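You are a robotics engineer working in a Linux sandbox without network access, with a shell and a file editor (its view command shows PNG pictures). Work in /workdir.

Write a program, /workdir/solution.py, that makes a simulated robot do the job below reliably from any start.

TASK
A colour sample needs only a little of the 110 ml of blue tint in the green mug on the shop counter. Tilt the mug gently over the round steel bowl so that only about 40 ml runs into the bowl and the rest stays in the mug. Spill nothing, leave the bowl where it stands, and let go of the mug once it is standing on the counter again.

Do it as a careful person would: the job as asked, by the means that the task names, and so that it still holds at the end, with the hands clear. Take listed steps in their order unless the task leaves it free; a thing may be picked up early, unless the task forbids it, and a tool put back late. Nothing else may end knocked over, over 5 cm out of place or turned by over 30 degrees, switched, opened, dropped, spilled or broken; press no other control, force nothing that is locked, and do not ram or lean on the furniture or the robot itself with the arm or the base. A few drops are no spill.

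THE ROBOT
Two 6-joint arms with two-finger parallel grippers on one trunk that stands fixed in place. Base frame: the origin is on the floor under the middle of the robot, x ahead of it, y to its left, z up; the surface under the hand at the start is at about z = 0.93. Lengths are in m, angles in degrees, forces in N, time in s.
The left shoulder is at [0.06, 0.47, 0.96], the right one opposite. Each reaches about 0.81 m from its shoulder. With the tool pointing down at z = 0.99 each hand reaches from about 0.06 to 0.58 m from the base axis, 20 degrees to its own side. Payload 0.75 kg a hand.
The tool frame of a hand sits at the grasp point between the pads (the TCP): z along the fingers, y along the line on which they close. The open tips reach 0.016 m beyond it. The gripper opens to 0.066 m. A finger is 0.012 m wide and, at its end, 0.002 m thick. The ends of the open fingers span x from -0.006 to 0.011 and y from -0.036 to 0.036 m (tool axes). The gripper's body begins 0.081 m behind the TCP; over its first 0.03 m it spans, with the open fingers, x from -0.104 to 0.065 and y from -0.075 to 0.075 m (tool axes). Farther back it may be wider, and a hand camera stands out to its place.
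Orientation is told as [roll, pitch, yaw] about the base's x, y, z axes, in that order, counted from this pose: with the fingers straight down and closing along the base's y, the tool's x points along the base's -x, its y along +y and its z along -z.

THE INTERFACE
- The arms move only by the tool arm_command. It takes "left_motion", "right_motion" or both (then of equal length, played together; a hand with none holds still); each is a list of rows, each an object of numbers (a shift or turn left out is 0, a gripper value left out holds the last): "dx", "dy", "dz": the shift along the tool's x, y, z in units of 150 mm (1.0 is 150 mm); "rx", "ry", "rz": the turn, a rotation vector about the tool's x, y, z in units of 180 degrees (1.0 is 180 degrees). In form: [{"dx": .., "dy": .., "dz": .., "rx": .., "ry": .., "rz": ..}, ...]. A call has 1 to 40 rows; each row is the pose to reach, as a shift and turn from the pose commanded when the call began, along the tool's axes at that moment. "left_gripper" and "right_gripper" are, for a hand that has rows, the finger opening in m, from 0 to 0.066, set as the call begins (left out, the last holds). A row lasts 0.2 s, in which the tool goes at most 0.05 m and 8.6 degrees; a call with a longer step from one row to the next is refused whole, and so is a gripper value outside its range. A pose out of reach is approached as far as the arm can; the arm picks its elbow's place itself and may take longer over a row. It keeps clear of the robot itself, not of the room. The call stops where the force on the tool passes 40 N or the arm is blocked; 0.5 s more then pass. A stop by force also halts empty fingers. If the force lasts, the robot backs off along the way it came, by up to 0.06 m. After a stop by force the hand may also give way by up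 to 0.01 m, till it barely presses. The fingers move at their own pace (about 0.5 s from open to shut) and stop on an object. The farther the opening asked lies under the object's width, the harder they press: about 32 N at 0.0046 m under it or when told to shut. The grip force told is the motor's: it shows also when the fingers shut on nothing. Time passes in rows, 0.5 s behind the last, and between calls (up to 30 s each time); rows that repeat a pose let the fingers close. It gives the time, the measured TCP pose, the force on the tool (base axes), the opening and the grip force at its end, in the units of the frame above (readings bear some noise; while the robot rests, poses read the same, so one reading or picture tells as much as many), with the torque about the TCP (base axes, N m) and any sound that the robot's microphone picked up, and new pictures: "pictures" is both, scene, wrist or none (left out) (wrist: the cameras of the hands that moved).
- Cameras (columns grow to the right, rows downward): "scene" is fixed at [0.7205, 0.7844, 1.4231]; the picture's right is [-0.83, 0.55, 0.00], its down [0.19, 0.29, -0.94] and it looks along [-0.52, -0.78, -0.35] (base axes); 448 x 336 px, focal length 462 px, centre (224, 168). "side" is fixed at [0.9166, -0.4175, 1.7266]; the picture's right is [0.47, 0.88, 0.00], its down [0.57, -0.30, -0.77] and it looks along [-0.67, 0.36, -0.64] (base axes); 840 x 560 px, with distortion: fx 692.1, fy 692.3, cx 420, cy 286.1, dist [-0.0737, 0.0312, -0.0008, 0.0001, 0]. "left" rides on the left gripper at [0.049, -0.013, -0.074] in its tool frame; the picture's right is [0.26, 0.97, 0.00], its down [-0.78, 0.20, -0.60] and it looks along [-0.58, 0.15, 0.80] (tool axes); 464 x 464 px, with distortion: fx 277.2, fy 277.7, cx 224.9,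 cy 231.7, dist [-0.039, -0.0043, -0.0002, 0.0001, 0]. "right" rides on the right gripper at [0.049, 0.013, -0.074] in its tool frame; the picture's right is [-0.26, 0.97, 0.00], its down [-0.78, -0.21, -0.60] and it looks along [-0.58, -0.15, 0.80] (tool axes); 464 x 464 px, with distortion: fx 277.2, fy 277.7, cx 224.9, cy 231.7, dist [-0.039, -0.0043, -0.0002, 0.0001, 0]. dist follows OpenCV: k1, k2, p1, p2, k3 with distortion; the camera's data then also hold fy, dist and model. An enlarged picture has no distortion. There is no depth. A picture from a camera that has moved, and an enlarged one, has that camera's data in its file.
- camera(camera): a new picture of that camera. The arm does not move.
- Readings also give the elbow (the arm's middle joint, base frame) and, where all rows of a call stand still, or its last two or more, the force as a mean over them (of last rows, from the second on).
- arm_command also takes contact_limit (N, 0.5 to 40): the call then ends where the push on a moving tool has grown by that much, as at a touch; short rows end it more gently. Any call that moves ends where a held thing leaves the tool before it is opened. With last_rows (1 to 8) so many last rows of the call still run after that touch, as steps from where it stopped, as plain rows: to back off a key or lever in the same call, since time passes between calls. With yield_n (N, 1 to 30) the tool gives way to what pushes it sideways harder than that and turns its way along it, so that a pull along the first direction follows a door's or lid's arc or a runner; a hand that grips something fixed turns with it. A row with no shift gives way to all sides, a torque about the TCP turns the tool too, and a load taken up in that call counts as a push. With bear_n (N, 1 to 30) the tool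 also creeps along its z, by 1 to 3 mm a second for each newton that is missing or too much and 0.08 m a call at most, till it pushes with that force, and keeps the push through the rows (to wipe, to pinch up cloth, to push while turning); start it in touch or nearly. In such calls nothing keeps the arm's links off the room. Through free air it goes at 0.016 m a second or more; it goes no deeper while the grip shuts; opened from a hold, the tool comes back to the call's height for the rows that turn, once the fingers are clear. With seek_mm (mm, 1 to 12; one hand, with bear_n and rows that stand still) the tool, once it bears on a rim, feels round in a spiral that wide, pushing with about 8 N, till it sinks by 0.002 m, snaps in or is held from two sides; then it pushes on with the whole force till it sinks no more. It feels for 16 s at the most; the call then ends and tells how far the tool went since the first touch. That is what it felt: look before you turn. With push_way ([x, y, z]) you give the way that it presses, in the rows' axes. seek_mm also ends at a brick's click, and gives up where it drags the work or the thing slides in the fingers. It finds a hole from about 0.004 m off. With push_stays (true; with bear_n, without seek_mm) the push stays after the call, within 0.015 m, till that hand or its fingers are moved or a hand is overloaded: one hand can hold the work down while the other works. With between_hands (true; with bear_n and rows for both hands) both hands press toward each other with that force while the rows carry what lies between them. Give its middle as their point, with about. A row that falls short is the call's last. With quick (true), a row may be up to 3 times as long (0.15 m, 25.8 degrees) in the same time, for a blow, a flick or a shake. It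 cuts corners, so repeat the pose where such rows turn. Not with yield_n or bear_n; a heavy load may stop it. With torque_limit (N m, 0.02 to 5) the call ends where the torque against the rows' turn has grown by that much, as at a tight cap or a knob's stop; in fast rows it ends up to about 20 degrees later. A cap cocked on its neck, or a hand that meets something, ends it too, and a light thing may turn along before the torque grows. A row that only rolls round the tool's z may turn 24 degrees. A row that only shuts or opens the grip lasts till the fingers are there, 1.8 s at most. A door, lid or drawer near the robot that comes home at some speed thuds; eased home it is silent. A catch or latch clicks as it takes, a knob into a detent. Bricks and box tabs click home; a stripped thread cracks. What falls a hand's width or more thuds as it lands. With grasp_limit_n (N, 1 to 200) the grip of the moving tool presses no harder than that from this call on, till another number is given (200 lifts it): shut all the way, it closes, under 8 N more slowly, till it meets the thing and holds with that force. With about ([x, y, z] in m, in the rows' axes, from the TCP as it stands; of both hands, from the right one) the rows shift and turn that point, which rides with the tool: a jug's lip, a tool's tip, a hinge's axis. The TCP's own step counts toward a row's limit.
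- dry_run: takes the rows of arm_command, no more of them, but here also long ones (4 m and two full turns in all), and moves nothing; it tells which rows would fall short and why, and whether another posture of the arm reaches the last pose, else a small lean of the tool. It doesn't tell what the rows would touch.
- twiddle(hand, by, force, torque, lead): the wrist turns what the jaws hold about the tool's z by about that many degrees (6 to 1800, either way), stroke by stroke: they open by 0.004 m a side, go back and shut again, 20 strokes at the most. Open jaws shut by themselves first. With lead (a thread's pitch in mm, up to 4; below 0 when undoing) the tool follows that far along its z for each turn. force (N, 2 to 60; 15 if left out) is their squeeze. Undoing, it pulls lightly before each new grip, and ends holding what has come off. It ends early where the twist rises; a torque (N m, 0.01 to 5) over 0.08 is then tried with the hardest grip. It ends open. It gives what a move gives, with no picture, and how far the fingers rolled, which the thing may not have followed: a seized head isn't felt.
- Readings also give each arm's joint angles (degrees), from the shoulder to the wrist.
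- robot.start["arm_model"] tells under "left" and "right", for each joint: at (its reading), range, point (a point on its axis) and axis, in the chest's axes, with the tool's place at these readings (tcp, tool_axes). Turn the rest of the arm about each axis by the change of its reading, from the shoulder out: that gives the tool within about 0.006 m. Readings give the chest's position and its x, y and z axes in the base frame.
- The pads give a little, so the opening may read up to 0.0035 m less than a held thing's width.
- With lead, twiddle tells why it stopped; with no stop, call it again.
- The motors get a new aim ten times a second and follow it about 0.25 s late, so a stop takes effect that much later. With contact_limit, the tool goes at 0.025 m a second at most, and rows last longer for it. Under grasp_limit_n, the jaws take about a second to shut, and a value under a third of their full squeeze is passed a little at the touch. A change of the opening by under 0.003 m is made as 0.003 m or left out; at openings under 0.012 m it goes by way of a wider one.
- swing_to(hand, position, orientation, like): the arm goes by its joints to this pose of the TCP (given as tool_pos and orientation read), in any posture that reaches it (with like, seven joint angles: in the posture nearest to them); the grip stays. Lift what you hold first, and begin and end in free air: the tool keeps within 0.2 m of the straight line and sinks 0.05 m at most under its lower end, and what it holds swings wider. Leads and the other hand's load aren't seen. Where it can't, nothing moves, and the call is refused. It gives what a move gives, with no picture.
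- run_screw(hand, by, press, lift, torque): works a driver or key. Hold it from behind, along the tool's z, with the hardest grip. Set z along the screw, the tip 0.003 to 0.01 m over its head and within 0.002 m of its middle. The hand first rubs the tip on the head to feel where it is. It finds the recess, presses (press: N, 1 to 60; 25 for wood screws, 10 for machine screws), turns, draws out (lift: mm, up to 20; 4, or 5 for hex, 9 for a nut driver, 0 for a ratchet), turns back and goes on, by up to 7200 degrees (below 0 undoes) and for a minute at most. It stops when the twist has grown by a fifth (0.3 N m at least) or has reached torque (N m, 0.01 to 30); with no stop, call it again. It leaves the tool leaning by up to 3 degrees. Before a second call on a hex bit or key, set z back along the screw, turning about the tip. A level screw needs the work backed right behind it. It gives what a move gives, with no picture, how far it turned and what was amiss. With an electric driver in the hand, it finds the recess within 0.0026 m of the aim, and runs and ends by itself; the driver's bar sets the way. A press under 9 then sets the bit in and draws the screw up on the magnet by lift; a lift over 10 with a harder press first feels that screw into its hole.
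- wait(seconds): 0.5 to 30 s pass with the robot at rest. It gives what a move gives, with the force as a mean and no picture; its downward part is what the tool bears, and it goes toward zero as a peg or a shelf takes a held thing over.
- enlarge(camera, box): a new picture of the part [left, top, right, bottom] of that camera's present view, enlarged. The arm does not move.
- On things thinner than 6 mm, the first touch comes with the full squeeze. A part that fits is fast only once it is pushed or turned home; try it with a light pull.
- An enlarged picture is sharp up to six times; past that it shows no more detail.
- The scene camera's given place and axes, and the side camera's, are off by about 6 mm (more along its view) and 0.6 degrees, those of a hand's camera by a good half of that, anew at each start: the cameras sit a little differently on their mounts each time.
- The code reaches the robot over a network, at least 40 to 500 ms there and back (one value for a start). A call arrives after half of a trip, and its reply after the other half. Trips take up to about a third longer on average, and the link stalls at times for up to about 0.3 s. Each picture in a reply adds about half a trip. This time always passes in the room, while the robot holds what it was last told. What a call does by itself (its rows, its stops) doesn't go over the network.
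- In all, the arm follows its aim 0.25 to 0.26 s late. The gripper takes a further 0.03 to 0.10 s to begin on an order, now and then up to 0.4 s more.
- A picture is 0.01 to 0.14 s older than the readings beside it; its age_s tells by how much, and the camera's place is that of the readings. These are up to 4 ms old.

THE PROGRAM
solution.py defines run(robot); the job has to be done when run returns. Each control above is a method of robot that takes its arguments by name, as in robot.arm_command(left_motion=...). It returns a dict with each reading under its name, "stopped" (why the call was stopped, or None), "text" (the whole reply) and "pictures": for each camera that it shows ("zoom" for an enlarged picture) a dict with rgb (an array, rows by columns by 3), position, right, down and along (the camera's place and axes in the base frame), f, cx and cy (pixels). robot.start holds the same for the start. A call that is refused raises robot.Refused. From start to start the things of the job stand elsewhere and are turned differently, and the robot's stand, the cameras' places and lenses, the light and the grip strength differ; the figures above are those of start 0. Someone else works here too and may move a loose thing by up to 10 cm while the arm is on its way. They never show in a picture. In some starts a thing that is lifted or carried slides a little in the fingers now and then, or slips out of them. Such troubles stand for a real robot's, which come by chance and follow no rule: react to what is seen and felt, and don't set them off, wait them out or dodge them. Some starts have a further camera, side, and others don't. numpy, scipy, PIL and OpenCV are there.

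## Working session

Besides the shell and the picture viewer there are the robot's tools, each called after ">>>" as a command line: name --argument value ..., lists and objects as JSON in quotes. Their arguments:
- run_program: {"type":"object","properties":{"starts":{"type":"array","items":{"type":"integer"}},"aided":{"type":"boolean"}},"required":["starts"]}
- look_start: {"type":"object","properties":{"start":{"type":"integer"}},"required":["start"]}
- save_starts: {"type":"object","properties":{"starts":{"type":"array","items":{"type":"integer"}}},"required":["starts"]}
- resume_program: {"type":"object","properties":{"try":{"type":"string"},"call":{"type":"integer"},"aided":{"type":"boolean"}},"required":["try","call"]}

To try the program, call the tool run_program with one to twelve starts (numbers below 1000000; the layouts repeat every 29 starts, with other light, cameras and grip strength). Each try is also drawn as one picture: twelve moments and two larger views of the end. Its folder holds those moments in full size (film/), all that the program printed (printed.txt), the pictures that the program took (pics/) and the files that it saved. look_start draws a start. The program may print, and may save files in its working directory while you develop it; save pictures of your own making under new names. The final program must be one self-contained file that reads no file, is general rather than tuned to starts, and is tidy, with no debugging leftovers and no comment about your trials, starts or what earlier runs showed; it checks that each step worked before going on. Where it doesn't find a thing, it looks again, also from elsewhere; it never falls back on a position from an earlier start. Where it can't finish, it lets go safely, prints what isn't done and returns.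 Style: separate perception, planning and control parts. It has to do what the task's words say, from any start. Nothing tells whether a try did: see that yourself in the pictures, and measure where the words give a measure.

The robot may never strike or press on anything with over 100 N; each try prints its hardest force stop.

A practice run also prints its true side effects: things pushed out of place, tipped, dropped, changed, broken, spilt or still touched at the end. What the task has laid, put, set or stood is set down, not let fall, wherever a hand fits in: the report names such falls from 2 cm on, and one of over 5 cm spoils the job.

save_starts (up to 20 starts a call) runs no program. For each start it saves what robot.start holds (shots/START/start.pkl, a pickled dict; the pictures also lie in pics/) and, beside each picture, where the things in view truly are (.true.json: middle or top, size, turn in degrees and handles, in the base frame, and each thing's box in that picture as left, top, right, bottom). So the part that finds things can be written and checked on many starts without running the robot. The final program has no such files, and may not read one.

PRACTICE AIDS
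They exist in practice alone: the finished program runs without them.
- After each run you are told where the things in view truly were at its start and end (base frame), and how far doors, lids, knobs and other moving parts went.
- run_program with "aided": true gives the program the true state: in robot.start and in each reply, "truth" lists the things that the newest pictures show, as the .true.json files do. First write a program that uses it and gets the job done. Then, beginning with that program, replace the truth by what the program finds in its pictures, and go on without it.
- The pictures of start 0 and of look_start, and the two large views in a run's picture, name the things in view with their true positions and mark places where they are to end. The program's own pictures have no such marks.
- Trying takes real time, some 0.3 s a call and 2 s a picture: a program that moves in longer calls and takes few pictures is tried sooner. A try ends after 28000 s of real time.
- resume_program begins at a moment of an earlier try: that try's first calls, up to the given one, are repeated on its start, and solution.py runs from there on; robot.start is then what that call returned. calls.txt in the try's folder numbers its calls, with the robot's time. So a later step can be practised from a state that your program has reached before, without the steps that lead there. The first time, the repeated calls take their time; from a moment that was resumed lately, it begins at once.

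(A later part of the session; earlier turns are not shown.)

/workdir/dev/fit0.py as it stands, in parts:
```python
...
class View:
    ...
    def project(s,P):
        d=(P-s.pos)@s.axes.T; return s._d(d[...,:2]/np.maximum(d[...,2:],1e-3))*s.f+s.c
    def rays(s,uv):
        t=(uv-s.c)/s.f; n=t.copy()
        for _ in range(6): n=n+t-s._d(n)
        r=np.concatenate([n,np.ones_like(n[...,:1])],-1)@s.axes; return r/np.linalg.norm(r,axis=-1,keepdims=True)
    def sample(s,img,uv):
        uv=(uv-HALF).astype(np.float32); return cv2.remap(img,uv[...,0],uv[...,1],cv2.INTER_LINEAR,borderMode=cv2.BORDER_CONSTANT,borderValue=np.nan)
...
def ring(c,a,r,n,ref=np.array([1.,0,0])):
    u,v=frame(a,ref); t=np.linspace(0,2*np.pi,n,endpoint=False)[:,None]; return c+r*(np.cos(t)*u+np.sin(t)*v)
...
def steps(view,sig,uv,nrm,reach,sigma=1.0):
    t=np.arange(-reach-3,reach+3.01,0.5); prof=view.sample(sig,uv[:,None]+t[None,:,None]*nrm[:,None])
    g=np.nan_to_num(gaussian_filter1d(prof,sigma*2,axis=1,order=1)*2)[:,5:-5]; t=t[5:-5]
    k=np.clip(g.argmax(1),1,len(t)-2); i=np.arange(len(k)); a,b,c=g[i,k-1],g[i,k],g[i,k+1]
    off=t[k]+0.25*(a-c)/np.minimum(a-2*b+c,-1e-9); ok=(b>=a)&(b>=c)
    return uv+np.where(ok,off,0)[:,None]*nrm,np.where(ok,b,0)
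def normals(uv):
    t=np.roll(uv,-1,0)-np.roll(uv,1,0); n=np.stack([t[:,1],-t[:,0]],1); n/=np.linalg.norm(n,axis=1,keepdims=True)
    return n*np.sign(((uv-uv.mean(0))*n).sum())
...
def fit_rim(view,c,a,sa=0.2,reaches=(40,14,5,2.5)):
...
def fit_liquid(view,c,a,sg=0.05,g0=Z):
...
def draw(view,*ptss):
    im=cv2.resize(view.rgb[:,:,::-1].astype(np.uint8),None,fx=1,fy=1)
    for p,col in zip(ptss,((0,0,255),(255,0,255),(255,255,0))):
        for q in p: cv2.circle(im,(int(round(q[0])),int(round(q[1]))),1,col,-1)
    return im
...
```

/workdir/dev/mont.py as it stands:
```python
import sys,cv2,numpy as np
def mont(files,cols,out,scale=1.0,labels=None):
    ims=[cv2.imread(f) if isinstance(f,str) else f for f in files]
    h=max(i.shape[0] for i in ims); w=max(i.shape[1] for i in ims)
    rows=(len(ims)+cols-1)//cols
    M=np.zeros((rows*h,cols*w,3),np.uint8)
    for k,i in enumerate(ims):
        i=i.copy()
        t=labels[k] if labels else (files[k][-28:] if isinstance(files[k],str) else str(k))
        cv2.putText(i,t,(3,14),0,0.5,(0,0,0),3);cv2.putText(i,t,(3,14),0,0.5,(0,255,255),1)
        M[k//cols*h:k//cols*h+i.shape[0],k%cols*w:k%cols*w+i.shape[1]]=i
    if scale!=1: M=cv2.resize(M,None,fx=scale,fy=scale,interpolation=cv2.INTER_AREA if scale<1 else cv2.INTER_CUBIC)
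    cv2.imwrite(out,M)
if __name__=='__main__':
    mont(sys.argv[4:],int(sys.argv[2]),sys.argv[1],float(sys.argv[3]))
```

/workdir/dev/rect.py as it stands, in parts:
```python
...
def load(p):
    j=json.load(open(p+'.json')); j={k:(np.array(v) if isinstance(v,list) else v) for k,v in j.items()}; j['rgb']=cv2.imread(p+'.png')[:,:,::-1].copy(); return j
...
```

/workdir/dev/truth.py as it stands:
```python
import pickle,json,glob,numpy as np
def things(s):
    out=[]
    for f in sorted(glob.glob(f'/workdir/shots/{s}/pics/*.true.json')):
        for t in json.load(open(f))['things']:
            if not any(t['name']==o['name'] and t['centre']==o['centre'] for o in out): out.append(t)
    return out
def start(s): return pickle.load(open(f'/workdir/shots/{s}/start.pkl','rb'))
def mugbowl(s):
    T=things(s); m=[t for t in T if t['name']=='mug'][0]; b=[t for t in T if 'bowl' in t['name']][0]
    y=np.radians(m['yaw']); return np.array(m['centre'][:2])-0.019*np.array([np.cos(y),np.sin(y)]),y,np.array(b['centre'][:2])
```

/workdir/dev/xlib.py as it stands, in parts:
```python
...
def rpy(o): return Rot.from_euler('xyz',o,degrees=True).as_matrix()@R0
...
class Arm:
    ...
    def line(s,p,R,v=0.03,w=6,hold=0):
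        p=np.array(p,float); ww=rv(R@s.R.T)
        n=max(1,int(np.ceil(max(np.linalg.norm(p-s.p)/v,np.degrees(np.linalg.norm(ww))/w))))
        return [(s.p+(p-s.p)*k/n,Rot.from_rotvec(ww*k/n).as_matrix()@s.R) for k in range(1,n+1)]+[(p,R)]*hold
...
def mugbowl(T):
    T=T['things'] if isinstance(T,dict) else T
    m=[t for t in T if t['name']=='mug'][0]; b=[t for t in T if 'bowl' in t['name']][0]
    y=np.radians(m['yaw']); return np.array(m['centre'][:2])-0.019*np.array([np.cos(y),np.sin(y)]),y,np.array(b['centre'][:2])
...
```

```bash
cd /workdir/dev && cat > cal1.py <<'E'
import fit0
from fit0 import *
fit0.RI=0.033
data=[]
for st in (0,4,22):
    log=pickle.load(open(f'../runs/007_start{st}/log.pkl','rb')); m,y,b=mugbowl(log[0][1]['truth']); c=np.array([*m,1.025]); a=Z; held=None
    for tag,r in log:
        v=View(list(r['pictures'].values())[0])
        if held is not None: c,a=v.pos+v.axes.T@held[0],v.axes.T@held[1]
        else:
            a=Z; c,a,pts,rms=fit_rim(v,c,a,sa=0.002,reaches=(40,14,6))
        c,a,pts,rms=fit_rim(v,c,a,sa=0.05,reaches=(14,5,2.5)); L=fit_liquid(v,c,a,sg=0.03)
        cc=(v.axes@(c-v.pos),v.axes@a)
        if tag in('shut',) or held is not None: held=cc
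        T=[t for t in r['truth'] if t['name']=='mug'][0]
        print(st,tag.ljust(8),'c',(cc[0]*1e3).round(1),'a',cc[1].round(3),'tilt %.1f'%np.degrees(np.arccos(a[2])),'true',T['tilt'],len(pts),'%.2f'%rms,'|',L and 'h %.1f tilt %.1f V %.1f free %.1f n %s %d %.2f'%(L['h']*1e3,L['tilt'],L['V'],L['free']*1e3,np.degrees(L['n'][:2]).round(1),len(L['pts']),L['rms']))
        data.append((st,tag,v,c,a,pts,L,T['tilt']))
pickle.dump(data,open('cal1.pkl','wb'))
from mont import mont
mont([draw(d[2],d[5],d[6]['pts']) for d in data if d[0]==22],4,'m1.png',1,[d[1] for d in data if d[0]==22])
E
python3 cal1.py
```

```text
0 look     c [ -7.7   1.9 189. ] a [ 0.14  -0.017 -0.99 ] tilt 4.4 true 0 239 0.11 | h -56.1 tilt 42.2 V 112.6 free 26.2 n [-35.9   0.1] 111 0.56
0 lookzoom c [ -8.    1.9 186.8] a [ 0.121 -0.013 -0.993] tilt 4.7 true 0 240 0.07 | h -63.4 tilt 34.4 V 87.7 free 40.8 n [-28.7  -4.8] 73 0.41
0 hover    c [ 27.1   3.3 143.8] a [ 0.152 -0.014 -0.988] tilt 3.0 true 0 176 0.10 | h -57.5 tilt 21.4 V 107.7 free 44.6 n [-19.4  -7.4] 68 0.33
0 down     c [40.6  5.7 82.9] a [ 0.16  -0.008 -0.987] tilt 2.8 true 0 138 0.21 | h -63.3 tilt 8.7 V 88.1 free 58.2 n [-6.6  1.8] 36 0.33
0 shut     c [33.4  5.6 79.4] a [ 0.083 -0.006 -0.997] tilt 4.6 true 4 149 0.24 | h -52.6 tilt 21.3 V 124.6 free 39.8 n [-10.1 -15.1] 48 0.31
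0 lift     c [36.4  3.3 85. ] a [ 0.113  0.206 -0.972] tilt 9.5 true 12 144 0.22 | h -66.2 tilt 7.8 V 78.2 free 61.6 n [0.4 2. ] 45 0.43
0 th20     c [36.5  2.5 86. ] a [ 0.07   0.286 -0.956] tilt 27.2 true 28 127 0.23 | h -64.6 tilt 33.1 V 83.4 free 43.1 n [ 4.4 -4.2] 37 0.23
0 th40     c [36.5  2.6 85.7] a [ 0.074  0.282 -0.957] tilt 44.7 true 45 118 0.21 | h -66.2 tilt 49.3 V 81.2 free 27.8 n [ 4.3 -1.7] 39 0.24
0 th50     c [36.5  2.7 85.4] a [ 0.078  0.282 -0.956] tilt 54.2 true 54 118 0.25 | h -67.6 tilt 57.3 V 83.5 free 16.3 n [ 3.  -0.8] 42 0.20
0 th55     c [36.5  2.6 85.3] a [ 0.073  0.282 -0.957] tilt 58.0 true 58 114 0.21 | h -71.2 tilt 61.4 V 80.1 free 10.6 n [3.5 0.2] 38 0.26
0 th60     c [36.4  2.6 85.2] a [ 0.073  0.285 -0.956] tilt 59.0 true 59 109 0.20 | h -69.7 tilt 61.3 V 83.6 free 9.3 n [ 2.  -1.1] 43 0.37
4 look     c [ -7.2   1.5 172.8] a [ 0.227  0.087 -0.97 ] tilt 4.8 true 0 240 0.14 | h -60.3 tilt 18.2 V 98.2 free 49.5 n [13.2 -1.7] 102 0.38
4 lookzoom c [ -6.8   1.8 170.4] a [ 0.222  0.088 -0.971] tilt 4.6 true 0 240 0.07 | h -59.6 tilt 16.9 V 100.7 free 49.6 n [11. -6.] 91 0.34
4 hover    c [ 23.8   5.2 131. ] a [ 0.187  0.048 -0.981] tilt 2.4 true 0 181 0.12 | h -62.5 tilt 2.8 V 90.8 free 60.8 n [-4.6 -2. ] 63 0.44
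4 down     c [36.9  8.5 69.1] a [ 0.18   0.046 -0.983] tilt 2.0 true 0 141 0.16 | h -65.1 tilt 3.7 V 81.8 free 63.0 n [1.1 1.9] 47 0.29
4 shut     c [30.4 12.8 66.2] a [ 0.111  0.061 -0.992] tilt 2.4 true 4 135 0.23 | h -61.5 tilt 7.7 V 93.9 free 57.1 n [-1.5 -5.1] 57 0.22
4 lift     c [33.4 11.5 70.3] a [ 0.168  0.151 -0.974] tilt 5.9 true 5 130 0.21 | h -62.4 tilt 8.4 V 90.9 free 57.6 n [-1.4 -3.3] 42 0.16
4 th20     c [33.4 11.5 70.4] a [ 0.17   0.154 -0.973] tilt 24.7 true 23 119 0.24 | h -61.4 tilt 28.4 V 94.4 free 43.6 n [ 1.6 -6.3] 23 0.18
4 th40     c [33.3 11.2 69.6] a [ 0.151  0.147 -0.977] tilt 43.6 true 42 115 0.20 | h -63.4 tilt 43.5 V 87.8 free 32.2 n [-0.7 -2.7] 47 0.30
4 th50     c [33.3 11.2 69.7] a [ 0.151  0.152 -0.977] tilt 53.0 true 51 116 0.21 | h -70.1 tilt 55.1 V 74.9 free 22.8 n [ 2.1 -0.1] 39 0.37
4 th55     c [33.1 11.  69. ] a [ 0.133  0.147 -0.98 ] tilt 56.2 true 54 112 0.23 | h -68.7 tilt 56.9 V 80.1 free 18.2 n [ 0.5 -1.1] 42 0.34
4 th60     c [33.  10.9 68.8] a [ 0.124  0.15  -0.981] tilt 55.8 true 54 113 0.23 | h -69.8 tilt 57.2 V 77.8 free 18.6 n [ 1.1 -1. ] 42 0.32
22 look     c [ -8.1   1.3 187.6] a [ 0.246  0.058 -0.968] tilt 5.2 true 0 227 0.13 | h -57.8 tilt 12.0 V 106.9 free 50.8 n [ 6.1 -6.2] 113 0.39
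22 lookzoom c [ -8.1   1.4 184.8] a [ 0.245  0.064 -0.967] tilt 5.2 true 0 240 0.09 | h -56.6 tilt 14.7 V 110.7 free 48.0 n [  5.1 -11.7] 95 0.28
22 hover    c [ 24.6   3.5 147.6] a [ 0.209  0.019 -0.978] tilt 4.0 true 0 172 0.11 | h -58.9 tilt 7.2 V 102.9 free 54.7 n [-9.2 -6.3] 76 0.42
22 down     c [38.6  5.2 84. ] a [ 0.2    0.018 -0.98 ] tilt 3.4 true 0 142 0.18 | h -63.1 tilt 2.6 V 88.6 free 61.6 n [-0.3 -0.8] 39 0.23
22 shut     c [33.3  8.7 81.5] a [ 0.146  0.039 -0.989] tilt 0.3 true 3 148 0.23 | h -64.6 tilt 1.9 V 83.6 free 63.5 n [ 1.8 -0.5] 43 0.13
22 lift     c [34.7  7.5 83. ] a [ 0.168  0.07  -0.983] tilt 1.4 true 3 137 0.24 | h -62.7 tilt 1.8 V 89.9 free 61.7 n [-0.8 -1.3] 43 0.10
22 th20     c [34.8  7.5 82. ] a [ 0.163  0.039 -0.986] tilt 21.3 true 20 116 0.25 | h -39.4 tilt 30.8 V 169.8 free 19.7 n [-17.3 -28. ] 30 0.15
22 th40     c [34.7  7.5 82.8] a [ 0.167  0.069 -0.984] tilt 41.5 true 39 118 0.24 | h -61.2 tilt 40.4 V 95.2 free 33.1 n [-1.7 -4. ] 33 0.37
22 th50     c [34.7  7.5 82.8] a [ 0.167  0.071 -0.983] tilt 51.3 true 48 119 0.26 | h -66.5 tilt 52.2 V 82.1 free 24.0 n [ 0.8 -1.3] 35 0.15
22 th55     c [34.7  7.4 82.7] a [ 0.162  0.071 -0.984] tilt 55.6 true 53 119 0.26 | h -67.9 tilt 56.4 V 81.9 free 18.2 n [ 0.6 -1.3] 36 0.16
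22 th60     c [34.6  7.3 82.5] a [ 0.155  0.071 -0.985] tilt 56.3 true 54 115 0.26 | h -68.3 tilt 57.1 V 81.6 free 17.2 n [ 0.6 -1.1] 33 0.20
```

```bash
cd /workdir/dev && cat > cal2.py <<'E'
import fit0
from fit0 import *
data=pickle.load(open('cal1.pkl','rb'))
ims=[]
for st,tag,v,c,a,pts,L,T in data:
    if tag not in ('look','lookzoom','hover','down'): continue
    lin=v.rgb[...,:2].mean(2); x=np.array([L['h'],0.033])
    for reach in (6,3,2):
        uv=v.project(ring(c+x[0]*a,a,x[1],180)); N=normals(uv); e,s=steps(v,lin,uv,N,reach)
        dark=v.sample(lin,(e-3*N)[None])[0]; light=v.sample(lin,(e+3*N)[None])[0]; ok=(s>5)&(dark<.7*light)
        d=v.rays(e[ok]); px=v.f[0]/np.linalg.norm(c+x[0]*a-v.pos)
        def res(x):
            cc=c+x[0]*a; X=v.pos+d*(((cc-v.pos)@a)/(d@a))[:,None]; return (np.linalg.norm(X-cc,axis=1)-x[1])*px
        r=least_squares(res,x,loss='cauchy',f_scale=.3,x_scale=.001); x=r.x
    g=np.abs(r.fun)<.8
    print(st,tag,(x*1e3).round(2),g.sum(),r.fun[g].std().round(2),'offaxis %.1f'%np.degrees(np.arccos((v.pos-c)@a/np.linalg.norm(v.pos-c))))
    ims.append(draw(v,pts,e[ok][g]))
from mont import mont
mont(ims,4,'m1.png')
E
python3 cal2.py
```

```text
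0 look [-92.    39.49] 41 0.49 offaxis 5.7
0 lookzoom [-117.45   38.61] 63 0.42 offaxis 4.5
0 hover [-46.89  30.95] 38 0.42 offaxis 19.4
0 down [-65.78  35.02] 33 0.14 offaxis 35.4
4 look [-42.63  30.49] 173 0.31 offaxis 12.1
4 lookzoom [-45.83  30.04] 91 0.32 offaxis 12.0
4 hover [-61.89  32.58] 75 0.33 offaxis 21.7
4 down [-62.39  32.52] 44 0.27 offaxis 39.4
22 look [-47.31  31.38] 126 0.48 offaxis 12.4
22 lookzoom [-45.39  30.21] 50 0.44 offaxis 12.4
22 hover [-61.13  32.94] 70 0.26 offaxis 21.7
22 down [-61.6  32.8] 47 0.32 offaxis 36.4
```

```bash
cd /workdir/dev && cat > t2.py <<'E'
from truth import *
import pprint
st=start(0); pprint.pprint(st['arm_model'],width=200,compact=True)
for s in (0,3,20):
    print(s)
    for t in sorted(things(s),key=lambda t:t['centre'][0]):
        if t['centre'][0]<0.8 and abs(t['centre'][1])<0.7 and t['centre'][2]>0.9: print('  ',t['name'],t['centre'],t['size'],t.get('foot_top_z'))
for s in range(0,12):
    st=start(s); 
    from xlib import rpy
    R=rpy(st['left_orientation']); p=st['pictures']['left']
    print(s,(R.T@(p['position']-st['left_tool_pos'])*1e3).round(1),(R.T@p['along']).round(3),p['f'],p['rgb'].shape, st['left_joint angles'])
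E
python3 t2.py
```

```text
{'left': {'at': [-0.15, -19.2, 0.0, 90.83, 0.09, 108.89, -0.21],
          'axis': [[0.0, 0.0, -1.0], [-0.0027, 1.0, 0.0], [0.0, 0.0, 0.0], [-0.0027, 1.0, 0.0], [-0.949, -0.0025, -0.3152], [-0.0021, 1.0, -0.0015], [0.0091, 0.0016, 1.0]],
          'point': [[0.06, 0.47, -0.048], [0.06, 0.47, 0.0], [0.06, 0.47, 0.0], [0.0176, 0.4699, 0.3029], [0.2074, 0.4704, 0.3659], [0.3023, 0.4706, 0.3974], [0.3014, 0.4705, 0.2927]],
          'range': [[-175.0, 175.0], [-104.0, 70.0], [0.0, 0.0], [2.0, 178.0], [-175.0, 175.0], [-105.0, 126.0], [-175.0, 175.0]],
          'slides': [False, False, False, False, False, False, False],
          'tcp': [0.3006, 0.4703, 0.1977],
          'tool_axes': [[-1.0, 0.0007, 0.0083], [0.0007, 1.0, -0.0016], [-0.0083, -0.0016, -1.0]]},
 'right': {'at': [-0.08, -19.26, 0.0, 90.79, -0.09, 108.88, -0.21],
           'axis': [[0.0, 0.0, 1.0], [0.0013, 1.0, 0.0], [0.0, 0.0, 0.0], [0.0013, 1.0, 0.0], [0.9485, -0.0012, 0.3169], [0.0018, 1.0, -0.0015], [-0.0071, -0.0014, -1.0]],
           'point': [[0.06, -0.47, -0.0481], [0.06, -0.47, 0.0], [0.06, -0.47, 0.0], [0.0172, -0.4699, 0.3029], [0.2069, -0.4702, 0.3662], [0.3018, -0.4703, 0.3979], [0.301, -0.4705, 0.2932]],
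           'range': [[-175.0, 175.0], [-104.0, 70.0], [0.0, 0.0], [2.0, 178.0], [-175.0, 175.0], [-105.0, 126.0], [-175.0, 175.0]],
           'slides': [False, False, False, False, False, False, False],
           'tcp': [0.3004, -0.4706, 0.1982],
           'tool_axes': [[-1.0, -0.0012, 0.0063], [-0.0012, 1.0, -0.0014], [-0.0063, -0.0014, -1.0]]}}
0
   mug [0.403, 0.245, 0.977] [0.116, 0.078, 0.095] [0.93, 1.025]
   cleaner bowl [0.437, -0.097, 0.965] [0.12, 0.117, 0.07] [0.93, 1.0]
   coat button [0.56, -0.59, 0.937] [0.03, 0.029, 0.006] [0.934, 0.94]
   coat button [0.56, -0.63, 0.937] [0.03, 0.029, 0.006] [0.934, 0.94]
   coat button [0.56, -0.67, 0.937] [0.03, 0.029, 0.006] [0.934, 0.94]
   button blank [0.563, -0.46, 0.937] [0.036, 0.034, 0.007] [0.934, 0.941]
   button blank [0.563, -0.4, 0.937] [0.036, 0.034, 0.007] [0.934, 0.941]
   ribbon reel [0.575, 0.463, 0.944] [0.09, 0.09, 0.028] [0.93, 0.958]
   wool cone [0.575, 0.318, 0.99] [0.084, 0.084, 0.12] [0.93, 1.05]
   ribbon reel [0.575, 0.578, 0.944] [0.09, 0.09, 0.028] [0.93, 0.958]
   blank dish [0.585, -0.425, 0.941] [0.15, 0.1, 0.022] [0.93, 0.952]
   button dish [0.585, -0.65, 0.941] [0.17, 0.12, 0.022] [0.93, 0.952]
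   leather disc [0.606, -0.46, 0.935] [0.043, 0.041, 0.002] [0.934, 0.936]
   leather disc [0.606, -0.4, 0.935] [0.043, 0.041, 0.002] [0.934, 0.936]
   coat button [0.61, -0.59, 0.937] [0.03, 0.029, 0.006] [0.934, 0.94]
   coat button [0.61, -0.63, 0.937] [0.03, 0.029, 0.006] [0.934, 0.94]
3
   cleaner bowl [0.392, -0.089, 0.965] [0.12, 0.117, 0.07] [0.93, 1.0]
   mug [0.475, 0.125, 0.977] [0.116, 0.078, 0.095] [0.93, 1.025]
   coat button [0.61, -0.64, 0.937] [0.03, 0.029, 0.006] [0.934, 0.94]
   coat button [0.61, -0.68, 0.937] [0.03, 0.029, 0.006] [0.934, 0.94]
   button blank [0.613, -0.45, 0.937] [0.036, 0.034, 0.007] [0.934, 0.941]
   button blank [0.613, -0.51, 0.937] [0.036, 0.034, 0.007] [0.934, 0.941]
   leather luggage tag [0.62, -0.295, 0.931] [0.13, 0.075, 0.003] [0.93, 0.933]
   ribbon reel [0.625, 0.498, 0.944] [0.09, 0.09, 0.028] [0.93, 0.958]
   ribbon reel [0.625, 0.383, 0.944] [0.09, 0.09, 0.028] [0.93, 0.958]
   wool cone [0.625, 0.238, 0.99] [0.084, 0.084, 0.12] [0.93, 1.05]
   blank dish [0.635, -0.475, 0.941] [0.15, 0.1, 0.022] [0.93, 0.952]
   leather disc [0.656, -0.45, 0.935] [0.043, 0.041, 0.002] [0.934, 0.936]
   leather disc [0.656, -0.51, 0.935] [0.043, 0.041, 0.002] [0.934, 0.936]
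20
   mug [0.365, 0.187, 0.977] [0.116, 0.078, 0.095] [0.93, 1.025]
   cleaner bowl [0.447, -0.209, 0.965] [0.12, 0.117, 0.07] [0.93, 1.0]
   ribbon reel [0.542, 0.525, 0.944] [0.09, 0.09, 0.028] [0.93, 0.958]
   ribbon reel [0.542, 0.41, 0.944] [0.09, 0.09, 0.028] [0.93, 0.958]
   wool cone [0.542, 0.265, 0.99] [0.084, 0.084, 0.12] [0.93, 1.05]
   coat button [0.61, -0.54, 0.937] [0.03, 0.029, 0.006] [0.934, 0.94]
   coat button [0.61, -0.58, 0.937] [0.03, 0.029, 0.006] [0.934, 0.94]
   coat button [0.61, -0.62, 0.937] [0.03, 0.029, 0.006] [0.934, 0.94]
   coat button [0.61, -0.66, 0.937] [0.03, 0.029, 0.006] [0.934, 0.94]
   button blank [0.613, -0.41, 0.937] [0.036, 0.034, 0.007] [0.934, 0.941]
   button blank [0.613, -0.35, 0.937] [0.036, 0.034, 0.007] [0.934, 0.941]
   blank dish [0.635, -0.375, 0.941] [0.15, 0.1, 0.022] [0.93, 0.952]
   button dish [0.635, -0.6, 0.941] [0.17, 0.12, 0.022] [0.93, 0.952]
   leather disc [0.656, -0.41, 0.935] [0.043, 0.041, 0.002] [0.934, 0.936]
   coat button [0.66, -0.54, 0.937] [0.03, 0.029, 0.006] [0.934, 0.94]
   coat button [0.66, -0.58, 0.937] [0.03, 0.029, 0.006] [0.934, 0.94]
0 [ 49.4 -12.9 -74. ] [-0.578  0.153  0.802] 277.2 (464, 464, 3) [-0.2, -19.2, 0.0, 90.8, 0.1, 108.9, -0.2]
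1 [ 49.  -12.6 -73.8] [-0.577  0.153  0.803] 277.2 (464, 464, 3) [49.6, 14.2, 0.0, 41.2, 0.0, 125.3, 49.6]
2 [ 48.2 -12.1 -73.9] [-0.576  0.155  0.802] 277.2 (464, 464, 3) [49.1, 7.5, 0.0, 51.0, 0.2, 122.2, 49.0]
3 [ 47.9 -13.6 -73.9] [-0.577  0.154  0.802] 277.2 (464, 464, 3) [-0.1, -19.3, 0.0, 90.8, 0.1, 108.9, -0.2]
4 [ 48.8 -12.2 -73.8] [-0.577  0.151  0.803] 277.2 (464, 464, 3) [0.1, -19.2, 0.0, 90.8, -0.1, 108.9, -0.2]
5 [ 49.1 -13.4 -74. ] [-0.576  0.153  0.803] 277.2 (464, 464, 3) [35.8, -10.1, 0.0, 71.8, 0.2, 118.8, 35.7]
6 [ 48.1 -12.3 -74.1] [-0.577  0.15   0.803] 277.2 (464, 464, 3) [48.8, 0.6, 0.0, 59.7, 0.0, 120.2, 48.8]
7 [ 48.3 -13.3 -74.1] [-0.575  0.153  0.804] 277.2 (464, 464, 3) [0.1, -19.3, 0.0, 90.8, -0.1, 108.9, 0.2]
8 [ 48.5 -12.6 -74. ] [-0.576  0.152  0.803] 277.2 (464, 464, 3) [0.0, -19.3, 0.0, 91.0, -0.1, 108.9, -0.1]
9 [ 48.3 -12.5 -73.9] [-0.578  0.153  0.802] 277.2 (464, 464, 3) [49.6, 13.4, 0.0, 42.3, -0.1, 124.9, 49.5]
10 [ 48.4 -12.4 -74. ] [-0.578  0.153  0.801] 277.2 (464, 464, 3) [48.8, -1.6, 0.0, 62.4, 0.1, 119.7, 48.8]
11 [ 49.3 -13.2 -74. ] [-0.577  0.152  0.803] 277.2 (464, 464, 3) [59.4, 13.5, 0.0, 42.0, 0.0, 125.0, 59.3]
```

```bash
cd /workdir/dev && cat > t3.py <<'E'
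import cv2,numpy as np
from mont import mont
ims=[]
for f in ('002_left','004_left'):
    a=cv2.imread(f'../runs/007_start0/pics/{f}.png'); a=(255*(a/255.)**0.6).astype(np.uint8)
    a=cv2.resize(a,None,fx=2,fy=2,interpolation=cv2.INTER_CUBIC)
    for k in range(0,464,50):
        cv2.line(a,(2*k,0),(2*k,12),(0,0,255),1); cv2.putText(a,str(k),(2*k,24),0,.4,(0,0,255)); cv2.line(a,(0,2*k),(12,2*k),(0,0,255),1); cv2.putText(a,str(k),(14,2*k+4),0,.4,(0,0,255))
    ims.append(a)
cv2.imwrite('m1.png',np.hstack(ims))
E
python3 t3.py
```

```text
(no output)
```

View /workdir/dev/m1.png

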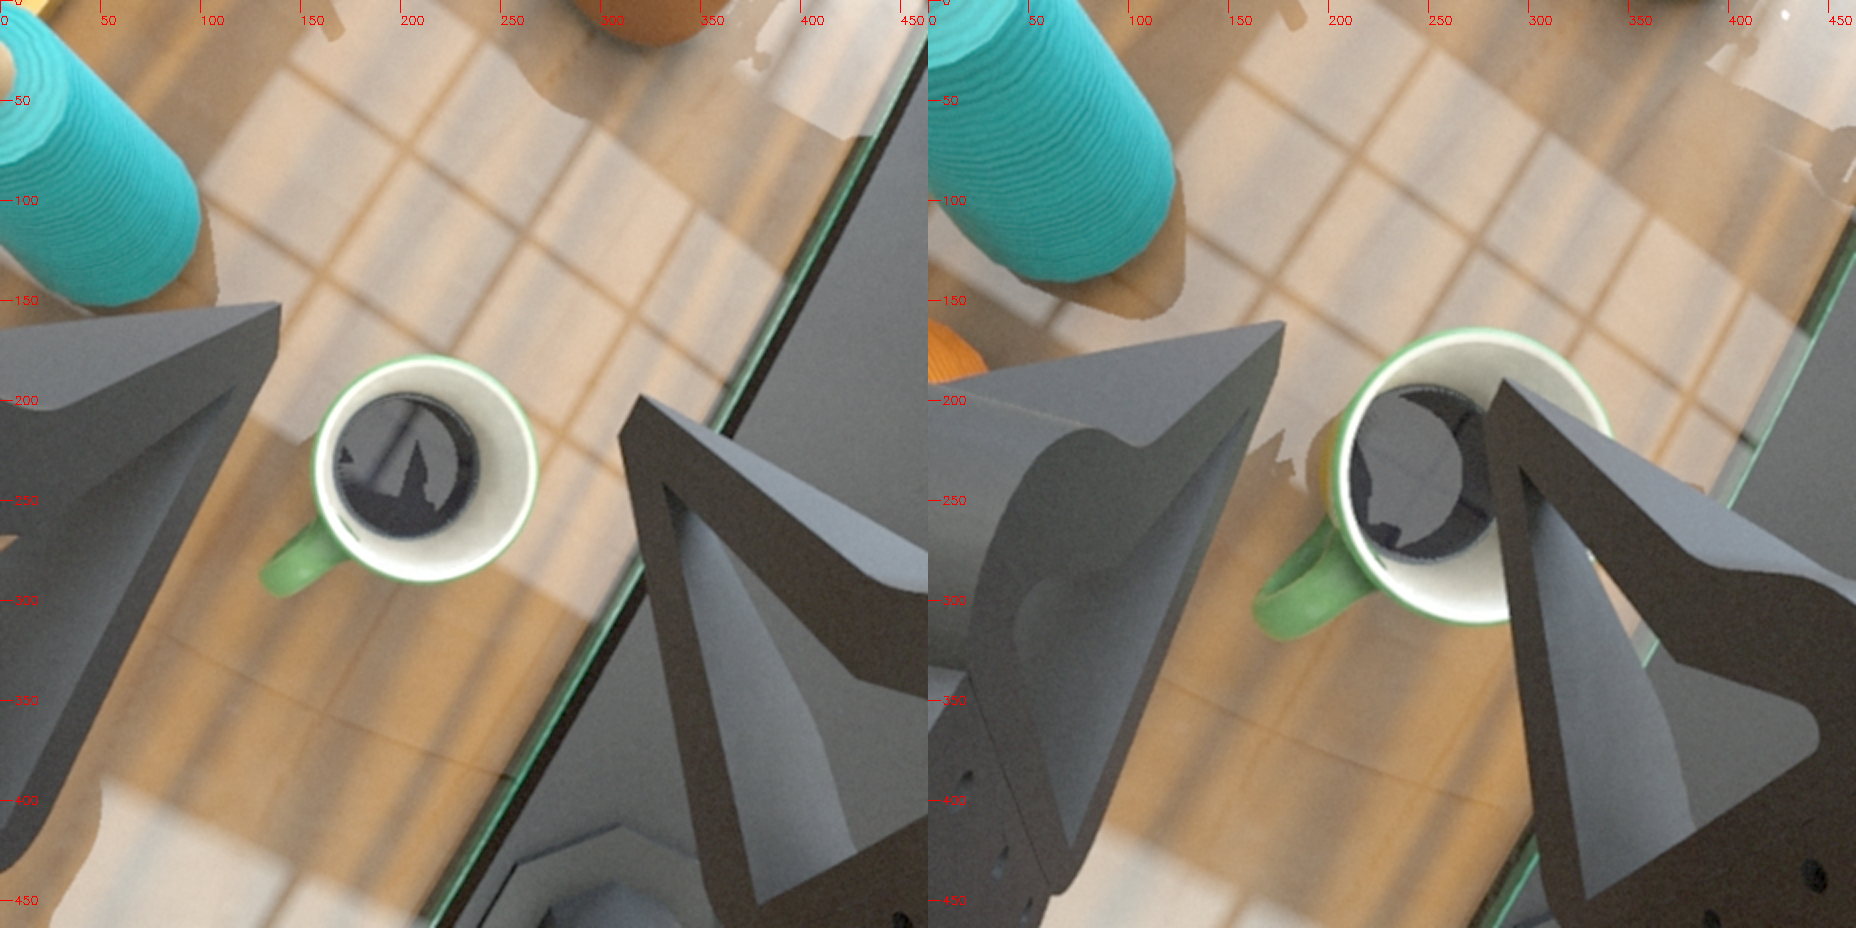

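```bash
cd /workdir/dev && cat > fing.py <<'E'
from fit0 import *
from truth import start
import copy
def toolview(r,side):
    v=View(r['pictures'][side]); R=rpy(r[side+'_orientation']); v.pos=R.T@(v.pos-r[side+'_tool_pos']); v.axes=v.axes@R; v.w=r[side+'_width']; return v
log=dict(pickle.load(open('../runs/007_start0/log.pkl','rb')))
v1,v2=toolview(log['look'],'left'),toolview(log['hover'],'left')
obs=[(v1,-1,(278,301),(277,357),(0,326),(30,835)),(v1,1,(641,394),(619,436),(928,552),(700,880)),(v2,-1,(355,321),(349,372),(2,384),(147,875)),(v2,1,(576,378),(555,421),(902,570),(617,880))]
def finger(M,w,s): return (M+[0,w/2,0])*[1,s,1]
def res(x):
    M=x[:12].reshape(4,3); out=[]
    for v,s,B,C,A,D in obs:
        F=finger(M,v.w,s)-x[12:]
        out+=list(v.project(F[1])-np.array(B)/2)+list(v.project(F[2])-np.array(C)/2)
        for p,(i,j) in ((A,(0,1)),(D,(2,3))):
            n=np.cross(F[i]-v.pos,F[j]-v.pos); out.append(v.rays(np.array(p)/2.)@n/np.linalg.norm(n)*277)
    return np.r_[out,(M[0,2]+.01)*1e4,(M[3,2]+.03)*1e4,x[[12,14]]*1e3,M[2,1]*1e3,M[3,1]*1e3]
x=np.r_[.015,.015,-.01,.006,.001,.016,-.006,0,.016,-.01,0,-.03,0,0,0]
r=least_squares(res,x,x_scale=.001); print((r.x*1e3).round(1),r.fun.round(1))
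M=r.x[:12].reshape(4,3)
def outline(M,w):
    P=[];T=[]
    for s in (-1,1):
        F=finger(M,w,s)
        for i,n in ((0,12),(1,6),(2,12)):
            t=np.linspace(.15,.85,n)[:,None]; P.append(F[i]+t*(F[i+1]-F[i])); T.append(np.tile((F[i+1]-F[i])/np.linalg.norm(F[i+1]-F[i])*s,(n,1)))
    return np.vstack(P),np.vstack(T)
def mount(v,M):
    P,T=outline(M,v.w); uv=v.project(P); t=v.project(P+T*1e-4)-uv; t/=np.linalg.norm(t,axis=1,keepdims=True); N=np.c_[t[:,1],-t[:,0]]
    I=np.log(cv2.GaussianBlur(v.rgb,(0,0),1.5)+20); gx,gy=cv2.Sobel(I,cv2.CV_32F,1,0)/8,cv2.Sobel(I,cv2.CV_32F,0,1)/8
    g=np.mgrid[-10:10.1:.7,-10:10.1:.7,-14:14.1:1.4].reshape(3,-1).T*1e-3@v.axes
    U=v.project(P-g[:,None]); GX,GY=np.nan_to_num(v.sample(gx,U)),np.nan_to_num(v.sample(gy,U))
    al=np.abs(GX*N[:,0,None]+GY*N[:,1,None]).max(2); ac=np.abs(GX*N[:,1,None]-GY*N[:,0,None]).max(2)
    sc=np.sqrt(np.clip(al-2*ac,0,.08)/.08).mean(1); d=g[sc.argmax()]
    return d,sc.max(),N
def refine(v,M,d,N):
    P,T=outline(M,v.w); uv=v.project(P-d); E=[steps(v,s*v.rgb[...,c],uv,N,3) for c in (0,2) for s in (1,-1)]
    k=np.argmax([e[1] for e in E],0); i=np.arange(len(P)); return np.array([e[0] for e in E])[k,i],np.array([e[1] for e in E])[k,i]>3
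V=[toolview(start(s),side) for s in range(40) for side in ('left','right')]
for st in (0,4,22):
    log=dict(pickle.load(open(f'../runs/007_start{st}/log.pkl','rb'))); V+=[toolview(log[k],'left') for k in ('look','hover','down')]
t0=time.time(); D=[mount(v,M) for v in V]; print((time.time()-t0)/len(V))
E=[refine(v,M,d[0],d[2]) for v,d in zip(V,D)]
def res(x):
    M=x[:12].reshape(4,3); ds=x[12:].reshape(-1,3); out=[]
    for v,d,(e,ok),(_,_,N) in zip(V,ds,E,D):
        P,T=outline(M,v.w); n=np.cross(P-d-v.pos,T); out.append(ok*(v.r*n).sum(1)/np.linalg.norm(n,axis=1)*277)
    return np.r_[np.concatenate(out),(M[0,2]+.01)*1e4,(M[3,2]+.03)*1e4,ds[:80].mean(0)*1e5]
for v,(e,ok) in zip(V,E): v.r=v.rays(e)
r=least_squares(res,np.r_[M.ravel(),np.ravel([d[0] for d in D])],x_scale=.001,loss='soft_l1',f_scale=.5,max_nfev=12)
M=r.x[:12].reshape(4,3); ds=r.x[12:].reshape(-1,3); print((M*1e3).round(1)); f=r.fun[:-5].reshape(len(V),-1)
for k,(v,d) in enumerate(zip(V,ds)):
    if k>=70 or D[k][1]<.5 or np.median(abs(f[k]))>.4: print(k,(v.axes@d*1e3).round(1),round(D[k][1],2),np.median(abs(f[k])).round(2))
print((np.array([v.axes@d for v,d in zip(V,ds)])*1e3).std(0))
E
python3 fing.py
```

```text
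[ 13.8  11.5 -10.    8.9  -0.   14.2   0.1  -0.9  12.5 -16.9   4.3 -30.   -0.   -1.5  -0.5] [-0.5  0.7 -0.7 -0.6 -0.9  0.8  0.9 -0.9  0.5 -0.3 -0.7  2.2 -0.3  0.7  0.5  0.9  0.4  0.2 -0.9 -0.9 -0.8 -0.1  0.3 -1.8 -0.   0.1 -0.  -0.5 -0.9  4.3]
0.2556913166903378
[[ 13.1  14.9 -10. ]
 [  9.2  -0.3  15.8]
 [ -0.8  -0.6  15.1]
 [-17.3   4.  -30. ]]
1 [-1.9  1.9 -4.5] 0.95 0.43
3 [ 0.1  5.  -1.4] 0.95 0.42
25 [-0.5  0.1 -6.1] 0.98 0.5
31 [-0.3 -2.   2.7] 0.97 0.41
35 [-1.5 -1.5 -1.1] 0.97 0.42
37 [ 0.3 -0.5 -1.7] 0.95 0.41
47 [-3.   1.8 -0.5] 0.96 0.5
52 [2.  1.6 1.6] 0.94 0.62
55 [-2.1  1.3  0.5] 0.98 0.47
62 [1.9 1.  7. ] 0.98 0.71
64 [ 1.5 -0.9  0.1] 1.0 0.54
69 [-1.2  0.1  1.5] 0.95 0.5
70 [ 0.7 -3.9  1. ] 0.97 0.14
71 [2.2 0.7 3.8] 0.97 0.17
72 [-2.4 -2.7  5.7] 0.99 0.17
73 [-1.  -1.1  4.3] 0.98 0.23
74 [ 2.  -1.4 -0.5] 0.97 0.09
75 [-0.7 -0.7  0.7] 0.95 0.7
76 [0.2 1.7 1.1] 0.97 0.11
77 [-2.1 -1.7 -8.3] 0.97 0.42
78 [-1.  -0.4 -2.8] 0.98 0.15
79 [-0.8  2.   1.3] 0.96 0.16
80 [-1.4 -0.3 -0.6] 0.9 0.24
81 [-1.6 -0.7  1.5] 0.92 0.15
82 [-1.4 -0.8  1.2] 0.85 0.13
83 [ 1.  -3.4  9. ] 0.89 0.41
84 [ 1.  -3.4 10.1] 0.92 0.31
85 [ 1.1 -3.6  9.6] 0.87 0.2
86 [-1.  -0.9 -1.3] 0.93 0.13
87 [-0.8 -0.9  0.3] 0.86 0.15
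88 [-1.1 -1.4  0.1] 0.84 0.1
[1.6323 1.8628 4.1128]
```

```bash
cd /workdir
cat > src/a_geometry.py <<'E'
"""Pour about 40 ml of tint from the green mug into the steel bowl.

The hand cameras find both vessels.  One hand pinches the mug's wall, tilts it
over the bowl in small steps and reads what is left from the tint's edge inside
the mug, while the other hand's camera checks the lip against the bowl.  If no
arm can both reach the mug and pour, the mug is first stood nearer to the bowl.

Lengths are in metres, angles in degrees, volumes in millilitres.  A pose is a
4 x 4 matrix; a vessel's frame lies in the middle of its rim, with z up its axis.
"""
from dataclasses import dataclass, replace

import cv2
import numpy as np
from scipy.ndimage import gaussian_filter1d, maximum_filter1d
from scipy.optimize import brentq, least_squares
from scipy.spatial.transform import Rotation

DOSE = 40.0
COUNTER_Z = 0.93

MUG_HEIGHT = 0.095
MUG_RADIUS = 0.039
MUG_RIM_RADIUS = 0.0373       # where the green glaze meets the white lining
MUG_BORE = 0.033              # inner radius
MUG_DEPTH = 0.089             # from the rim to the inner bottom
HANDLE_REACH = 0.077
BOWL_HEIGHT = 0.07
BOWL_RADIUS = 0.06

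UP = np.array([0.0, 0.0, 1.0])


class Trouble(Exception):
    """A step did not work."""


# --------------------------------------------------------------------------
# Geometry
# --------------------------------------------------------------------------

def wrap(angle):
    return (angle + 180.0) % 360.0 - 180.0


def unit(vector):
    return vector / np.linalg.norm(vector, axis=-1, keepdims=True)


def bearing(vector):
    return np.degrees(np.arctan2(vector[..., 1], vector[..., 0]))


def angle_between(a, b):
    return np.degrees(np.arccos(np.clip(np.sum(unit(a) * unit(b), axis=-1), -1, 1)))


def level(angle):
    """The horizontal unit vector with this bearing."""
    angle = np.radians(angle)
    return np.stack([np.cos(angle), np.sin(angle), np.zeros_like(angle)], axis=-1)


def shift(offset):
    offset = np.asarray(offset, float)
    pose = np.tile(np.eye(4), offset.shape[:-1] + (1, 1))
    pose[..., :3, 3] = offset
    return pose


def turn(axis, angle):
    """The pose turned about the axis 'x', 'y' or 'z'; the angle may be an array."""
    angle = np.radians(np.asarray(angle, float))
    i, j = {"x": (1, 2), "y": (2, 0), "z": (0, 1)}[axis]
    pose = np.tile(np.eye(4), angle.shape + (1, 1))
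    pose[..., i, i] = pose[..., j, j] = np.cos(angle)
    pose[..., j, i] = np.sin(angle)
    pose[..., i, j] = -np.sin(angle)
    return pose


def frame(origin, z_axis, x_hint):
    pose = shift(origin)
    x_axis = unit(x_hint - z_axis * (x_hint @ z_axis))
    pose[:3, :3] = np.column_stack([x_axis, np.cross(z_axis, x_axis), z_axis])
    return pose


def transform(pose, points):
    return points @ np.swapaxes(pose[..., :3, :3], -1, -2) + pose[..., None, :3, 3]


def circle(radius, count, height=0.0):
    return radius * level(np.linspace(0, 360, count, endpoint=False)) + height * UP


def leaned(direction, amounts):
    """A unit vector near `direction`, given two small angles in radians."""
    axes = frame(np.zeros(3), direction, np.eye(3)[np.argmin(np.abs(direction))])
    return unit(direction + axes[:3, :2] @ np.asarray(amounts))


def pose_from_reading(reading, side):
    pose = shift(reading[side + "_tool_pos"])
    pose[:3, :3] = Rotation.from_euler("xyz", reading[side + "_orientation"], degrees=True).as_matrix()
    return pose @ turn("y", 180)


class Kinematics:
    """Waist, shoulder, elbow and a spherical wrist; elbow up, wrist bent down."""

    MOVING = [0, 1, 3, 4, 5, 6]

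    def __init__(self, start, side):
        model = start["arm_model"][side]
        shoulder, elbow, wrist = np.array(model["point"])[[1, 3, 5]]
        self.shoulder = shoulder + np.array(start["chest position"])
        self.upper_arm = np.linalg.norm(elbow - shoulder)
        self.forearm = np.linalg.norm(wrist - elbow)
        self.hand = np.linalg.norm(np.array(model["tcp"]) - wrist)
        self.sign = np.sign(model["axis"][0][2])
        outward = level(self.sign * model["at"][0])
        self.crook = np.degrees(np.arctan2((elbow - shoulder) @ outward, (elbow - shoulder)[2])) - model["at"][1]
        self.low, self.high = (np.array(model["range"])[self.MOVING] + [6.0, -6.0]).T
        self.low[2] = 40.0      # a straighter elbow reads joint friction as a collision
        self.low[4] = 14.0      # a straighter wrist is singular

    def pose(self, joints):
        q = np.moveaxis(np.asarray(joints, float), -1, 0)
        return (shift(self.shoulder) @ turn("z", self.sign * q[0])
                @ turn("y", q[1] + self.crook) @ shift(self.upper_arm * UP)
                @ turn("y", q[2] - self.crook) @ shift(self.forearm * UP)
                @ turn("z", self.sign * q[3]) @ turn("y", q[4])
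                @ turn("z", self.sign * q[5]) @ shift(self.hand * UP))

    def joints(self, pose):
        wrist = pose[..., :3, 3] - self.hand * pose[..., :3, 2] - self.shoulder
        a, b = self.upper_arm, self.forearm
        span = np.clip(np.linalg.norm(wrist, axis=-1), 0.05, a + b - 1e-6)
        waist, slope = bearing(wrist), angle_between(wrist, UP)
        upper = slope - np.degrees(np.arccos((a * a + span ** 2 - b * b) / (2 * a * span))) - self.crook
        fore = slope + np.degrees(np.arccos((b * b + span ** 2 - a * a) / (2 * b * span)))
        rest = turn("y", -fore) @ turn("z", -waist) @ pose
        roll = np.degrees(np.arctan2(rest[..., 2, 1], -rest[..., 2, 0]))
        return np.stack([self.sign * waist, upper, fore - upper, self.sign * bearing(rest[..., :3, 2]),
                         angle_between(rest[..., :3, 2], UP), self.sign * roll], axis=-1)

    def margin(self, poses):
        """Least distance from a joint limit along paths of poses; below 0 is out of reach."""
        joints = np.unwrap(self.joints(poses), period=360, axis=-2)
        return np.minimum(joints - self.low, self.high - joints).min(axis=(-1, -2))
E
cat > src/c_planning.py <<'E'


# --------------------------------------------------------------------------
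# Planning
# --------------------------------------------------------------------------

GRIP_LEAN = 35.0              # of the fingers along the wall, so that the camera looks into the mug
GRIP_DEPTH = 0.021
HANDLE_GAP = 52.0             # least angle from the handle to the fingers or the lip
HOVER = 0.06
LIFT = 0.035
BOWL_CLEARANCE = 0.03
GOOD_MARGIN = 12.0

HAND_POINTS = np.array(
    [[x, y, z] for x in (-0.02, 0.02) for y in (-0.075, 0.075) for z in (-0.081, -0.11)]
    + [[-0.115, y, z] for y in (-0.025, 0.025) for z in (-0.081, -0.145)]
    + [[0.065, 0.0, -0.081], [0.0, 0.0, 0.016]])
MUG_POINTS = np.vstack([circle(MUG_RADIUS, 12, -depth) for depth in np.linspace(0, MUG_HEIGHT, 3)])
HANDLE_POINTS = np.array([[0.06, 0, -0.012], [HANDLE_REACH, 0, -0.045], [0.06, 0, -0.08]])


@dataclass
class Hold:
    """How the mug sits in a hand.  The mug's x axis points at the fingers."""
    tool: np.ndarray          # the tool's pose in the mug's frame
    handle: float             # the handle's bearing in the mug's frame

    def points(self):
        return np.vstack([MUG_POINTS, transform(turn("z", self.handle), HANDLE_POINTS),
                          transform(self.tool, HAND_POINTS)])


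@dataclass
class Stance:
    """A way to pour: the lip's bearing in the mug's frame, and its heading in the base frame."""
    lip: float
    heading: float


def wall_grip(arm):
    """The tool's pose in the mug's frame: one finger inside the wall, the camera over the opening."""
    return (shift([MUG_RADIUS - 0.002, 0, -GRIP_DEPTH]) @ turn("z", 90 * arm.sign)
            @ turn("y", -GRIP_LEAN) @ turn("x", 180))


def standing(centre, azimuth):
    return shift(centre) @ turn("z", azimuth)


def rise_needed(mugs, hold, bowl):
    """How far each pose of the held mug must rise to keep mug and hand off the counter and the bowl."""
    points = transform(mugs, hold.points())
    beyond = np.linalg.norm(points[..., :2] - bowl[:2], axis=-1) - BOWL_RADIUS
    floor = np.interp(beyond, [BOWL_CLEARANCE, BOWL_CLEARANCE + 0.025],
                      [bowl[2] + BOWL_CLEARANCE, COUNTER_Z + LIFT])
    return (floor - points[..., 2]).max(axis=-1)


def pouring(stance, tilt, hold, bowl):
    """The mug's poses with its lip over the middle of the bowl, as low as is safe."""
    mugs = (shift(bowl) @ turn("z", stance.heading) @ turn("y", tilt)
            @ shift([-MUG_RADIUS, 0, 0]) @ turn("z", -stance.lip))
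    points = transform(mugs, hold.points())
    near = np.linalg.norm(points[..., :2] - bowl[:2], axis=-1) < BOWL_RADIUS + 2 * BOWL_CLEARANCE
    rise = np.where(near, bowl[2] + BOWL_CLEARANCE - points[..., 2], 0).max(axis=-1)
    return shift(rise[..., None] * UP) @ mugs


def carry(arm, hold, start, goal, bowl, count=30):
    """A path of mug poses that rises over the bowl and never tilts more than its ends, and its margin."""
    share = np.linspace(0, 1, count)[:, None]
    tips, spins = [], []
    for pose in (start, goal):
        tips.append(np.cross(UP, pose[:3, 2]) / np.sinc(angle_between(UP, pose[:3, 2]) / 180))
        spins.append(bearing(Rotation.from_rotvec(-tips[-1]).apply(pose[:3, 0])))
    short = wrap(spins[1] - spins[0])
    best = (-np.inf, None)
    for swing in (short, short - np.copysign(360, short)):
        tip = (1 - share) * level(-spins[0]) @ np.zeros((3, 3))
        own = [turn("z", -spin)[:3, :3] @ vector for spin, vector in zip(spins, tips)]
        tip = np.tile(np.eye(4), (count, 1, 1))
        tip[:, :3, :3] = Rotation.from_rotvec((1 - share) * own[0] + share * own[1]).as_matrix()
        mugs = shift((1 - share) * start[:3, 3] + share * goal[:3, 3]) @ turn("z", spins[0] + swing * share[:, 0]) @ tip
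        rise = np.maximum(rise_needed(mugs, hold, bowl), 0)
        rise = np.maximum(rise, gaussian_filter1d(maximum_filter1d(rise, 5), 1.2) * np.minimum(1, 6 * np.minimum(share, 1 - share))[:, 0])
        mugs = shift(rise[:, None] * UP) @ mugs
        margin = arm.margin(mugs @ hold.tool)
        if margin > best[0]:
            best = (margin, mugs)
        if margin > 0:
            break
    return best
E
python3 dev/mont.py dev/m1.png 3 1.0 shots/{0,1,2,3,5,6}/pics/000_scene.png
```

```text
(no output)
```

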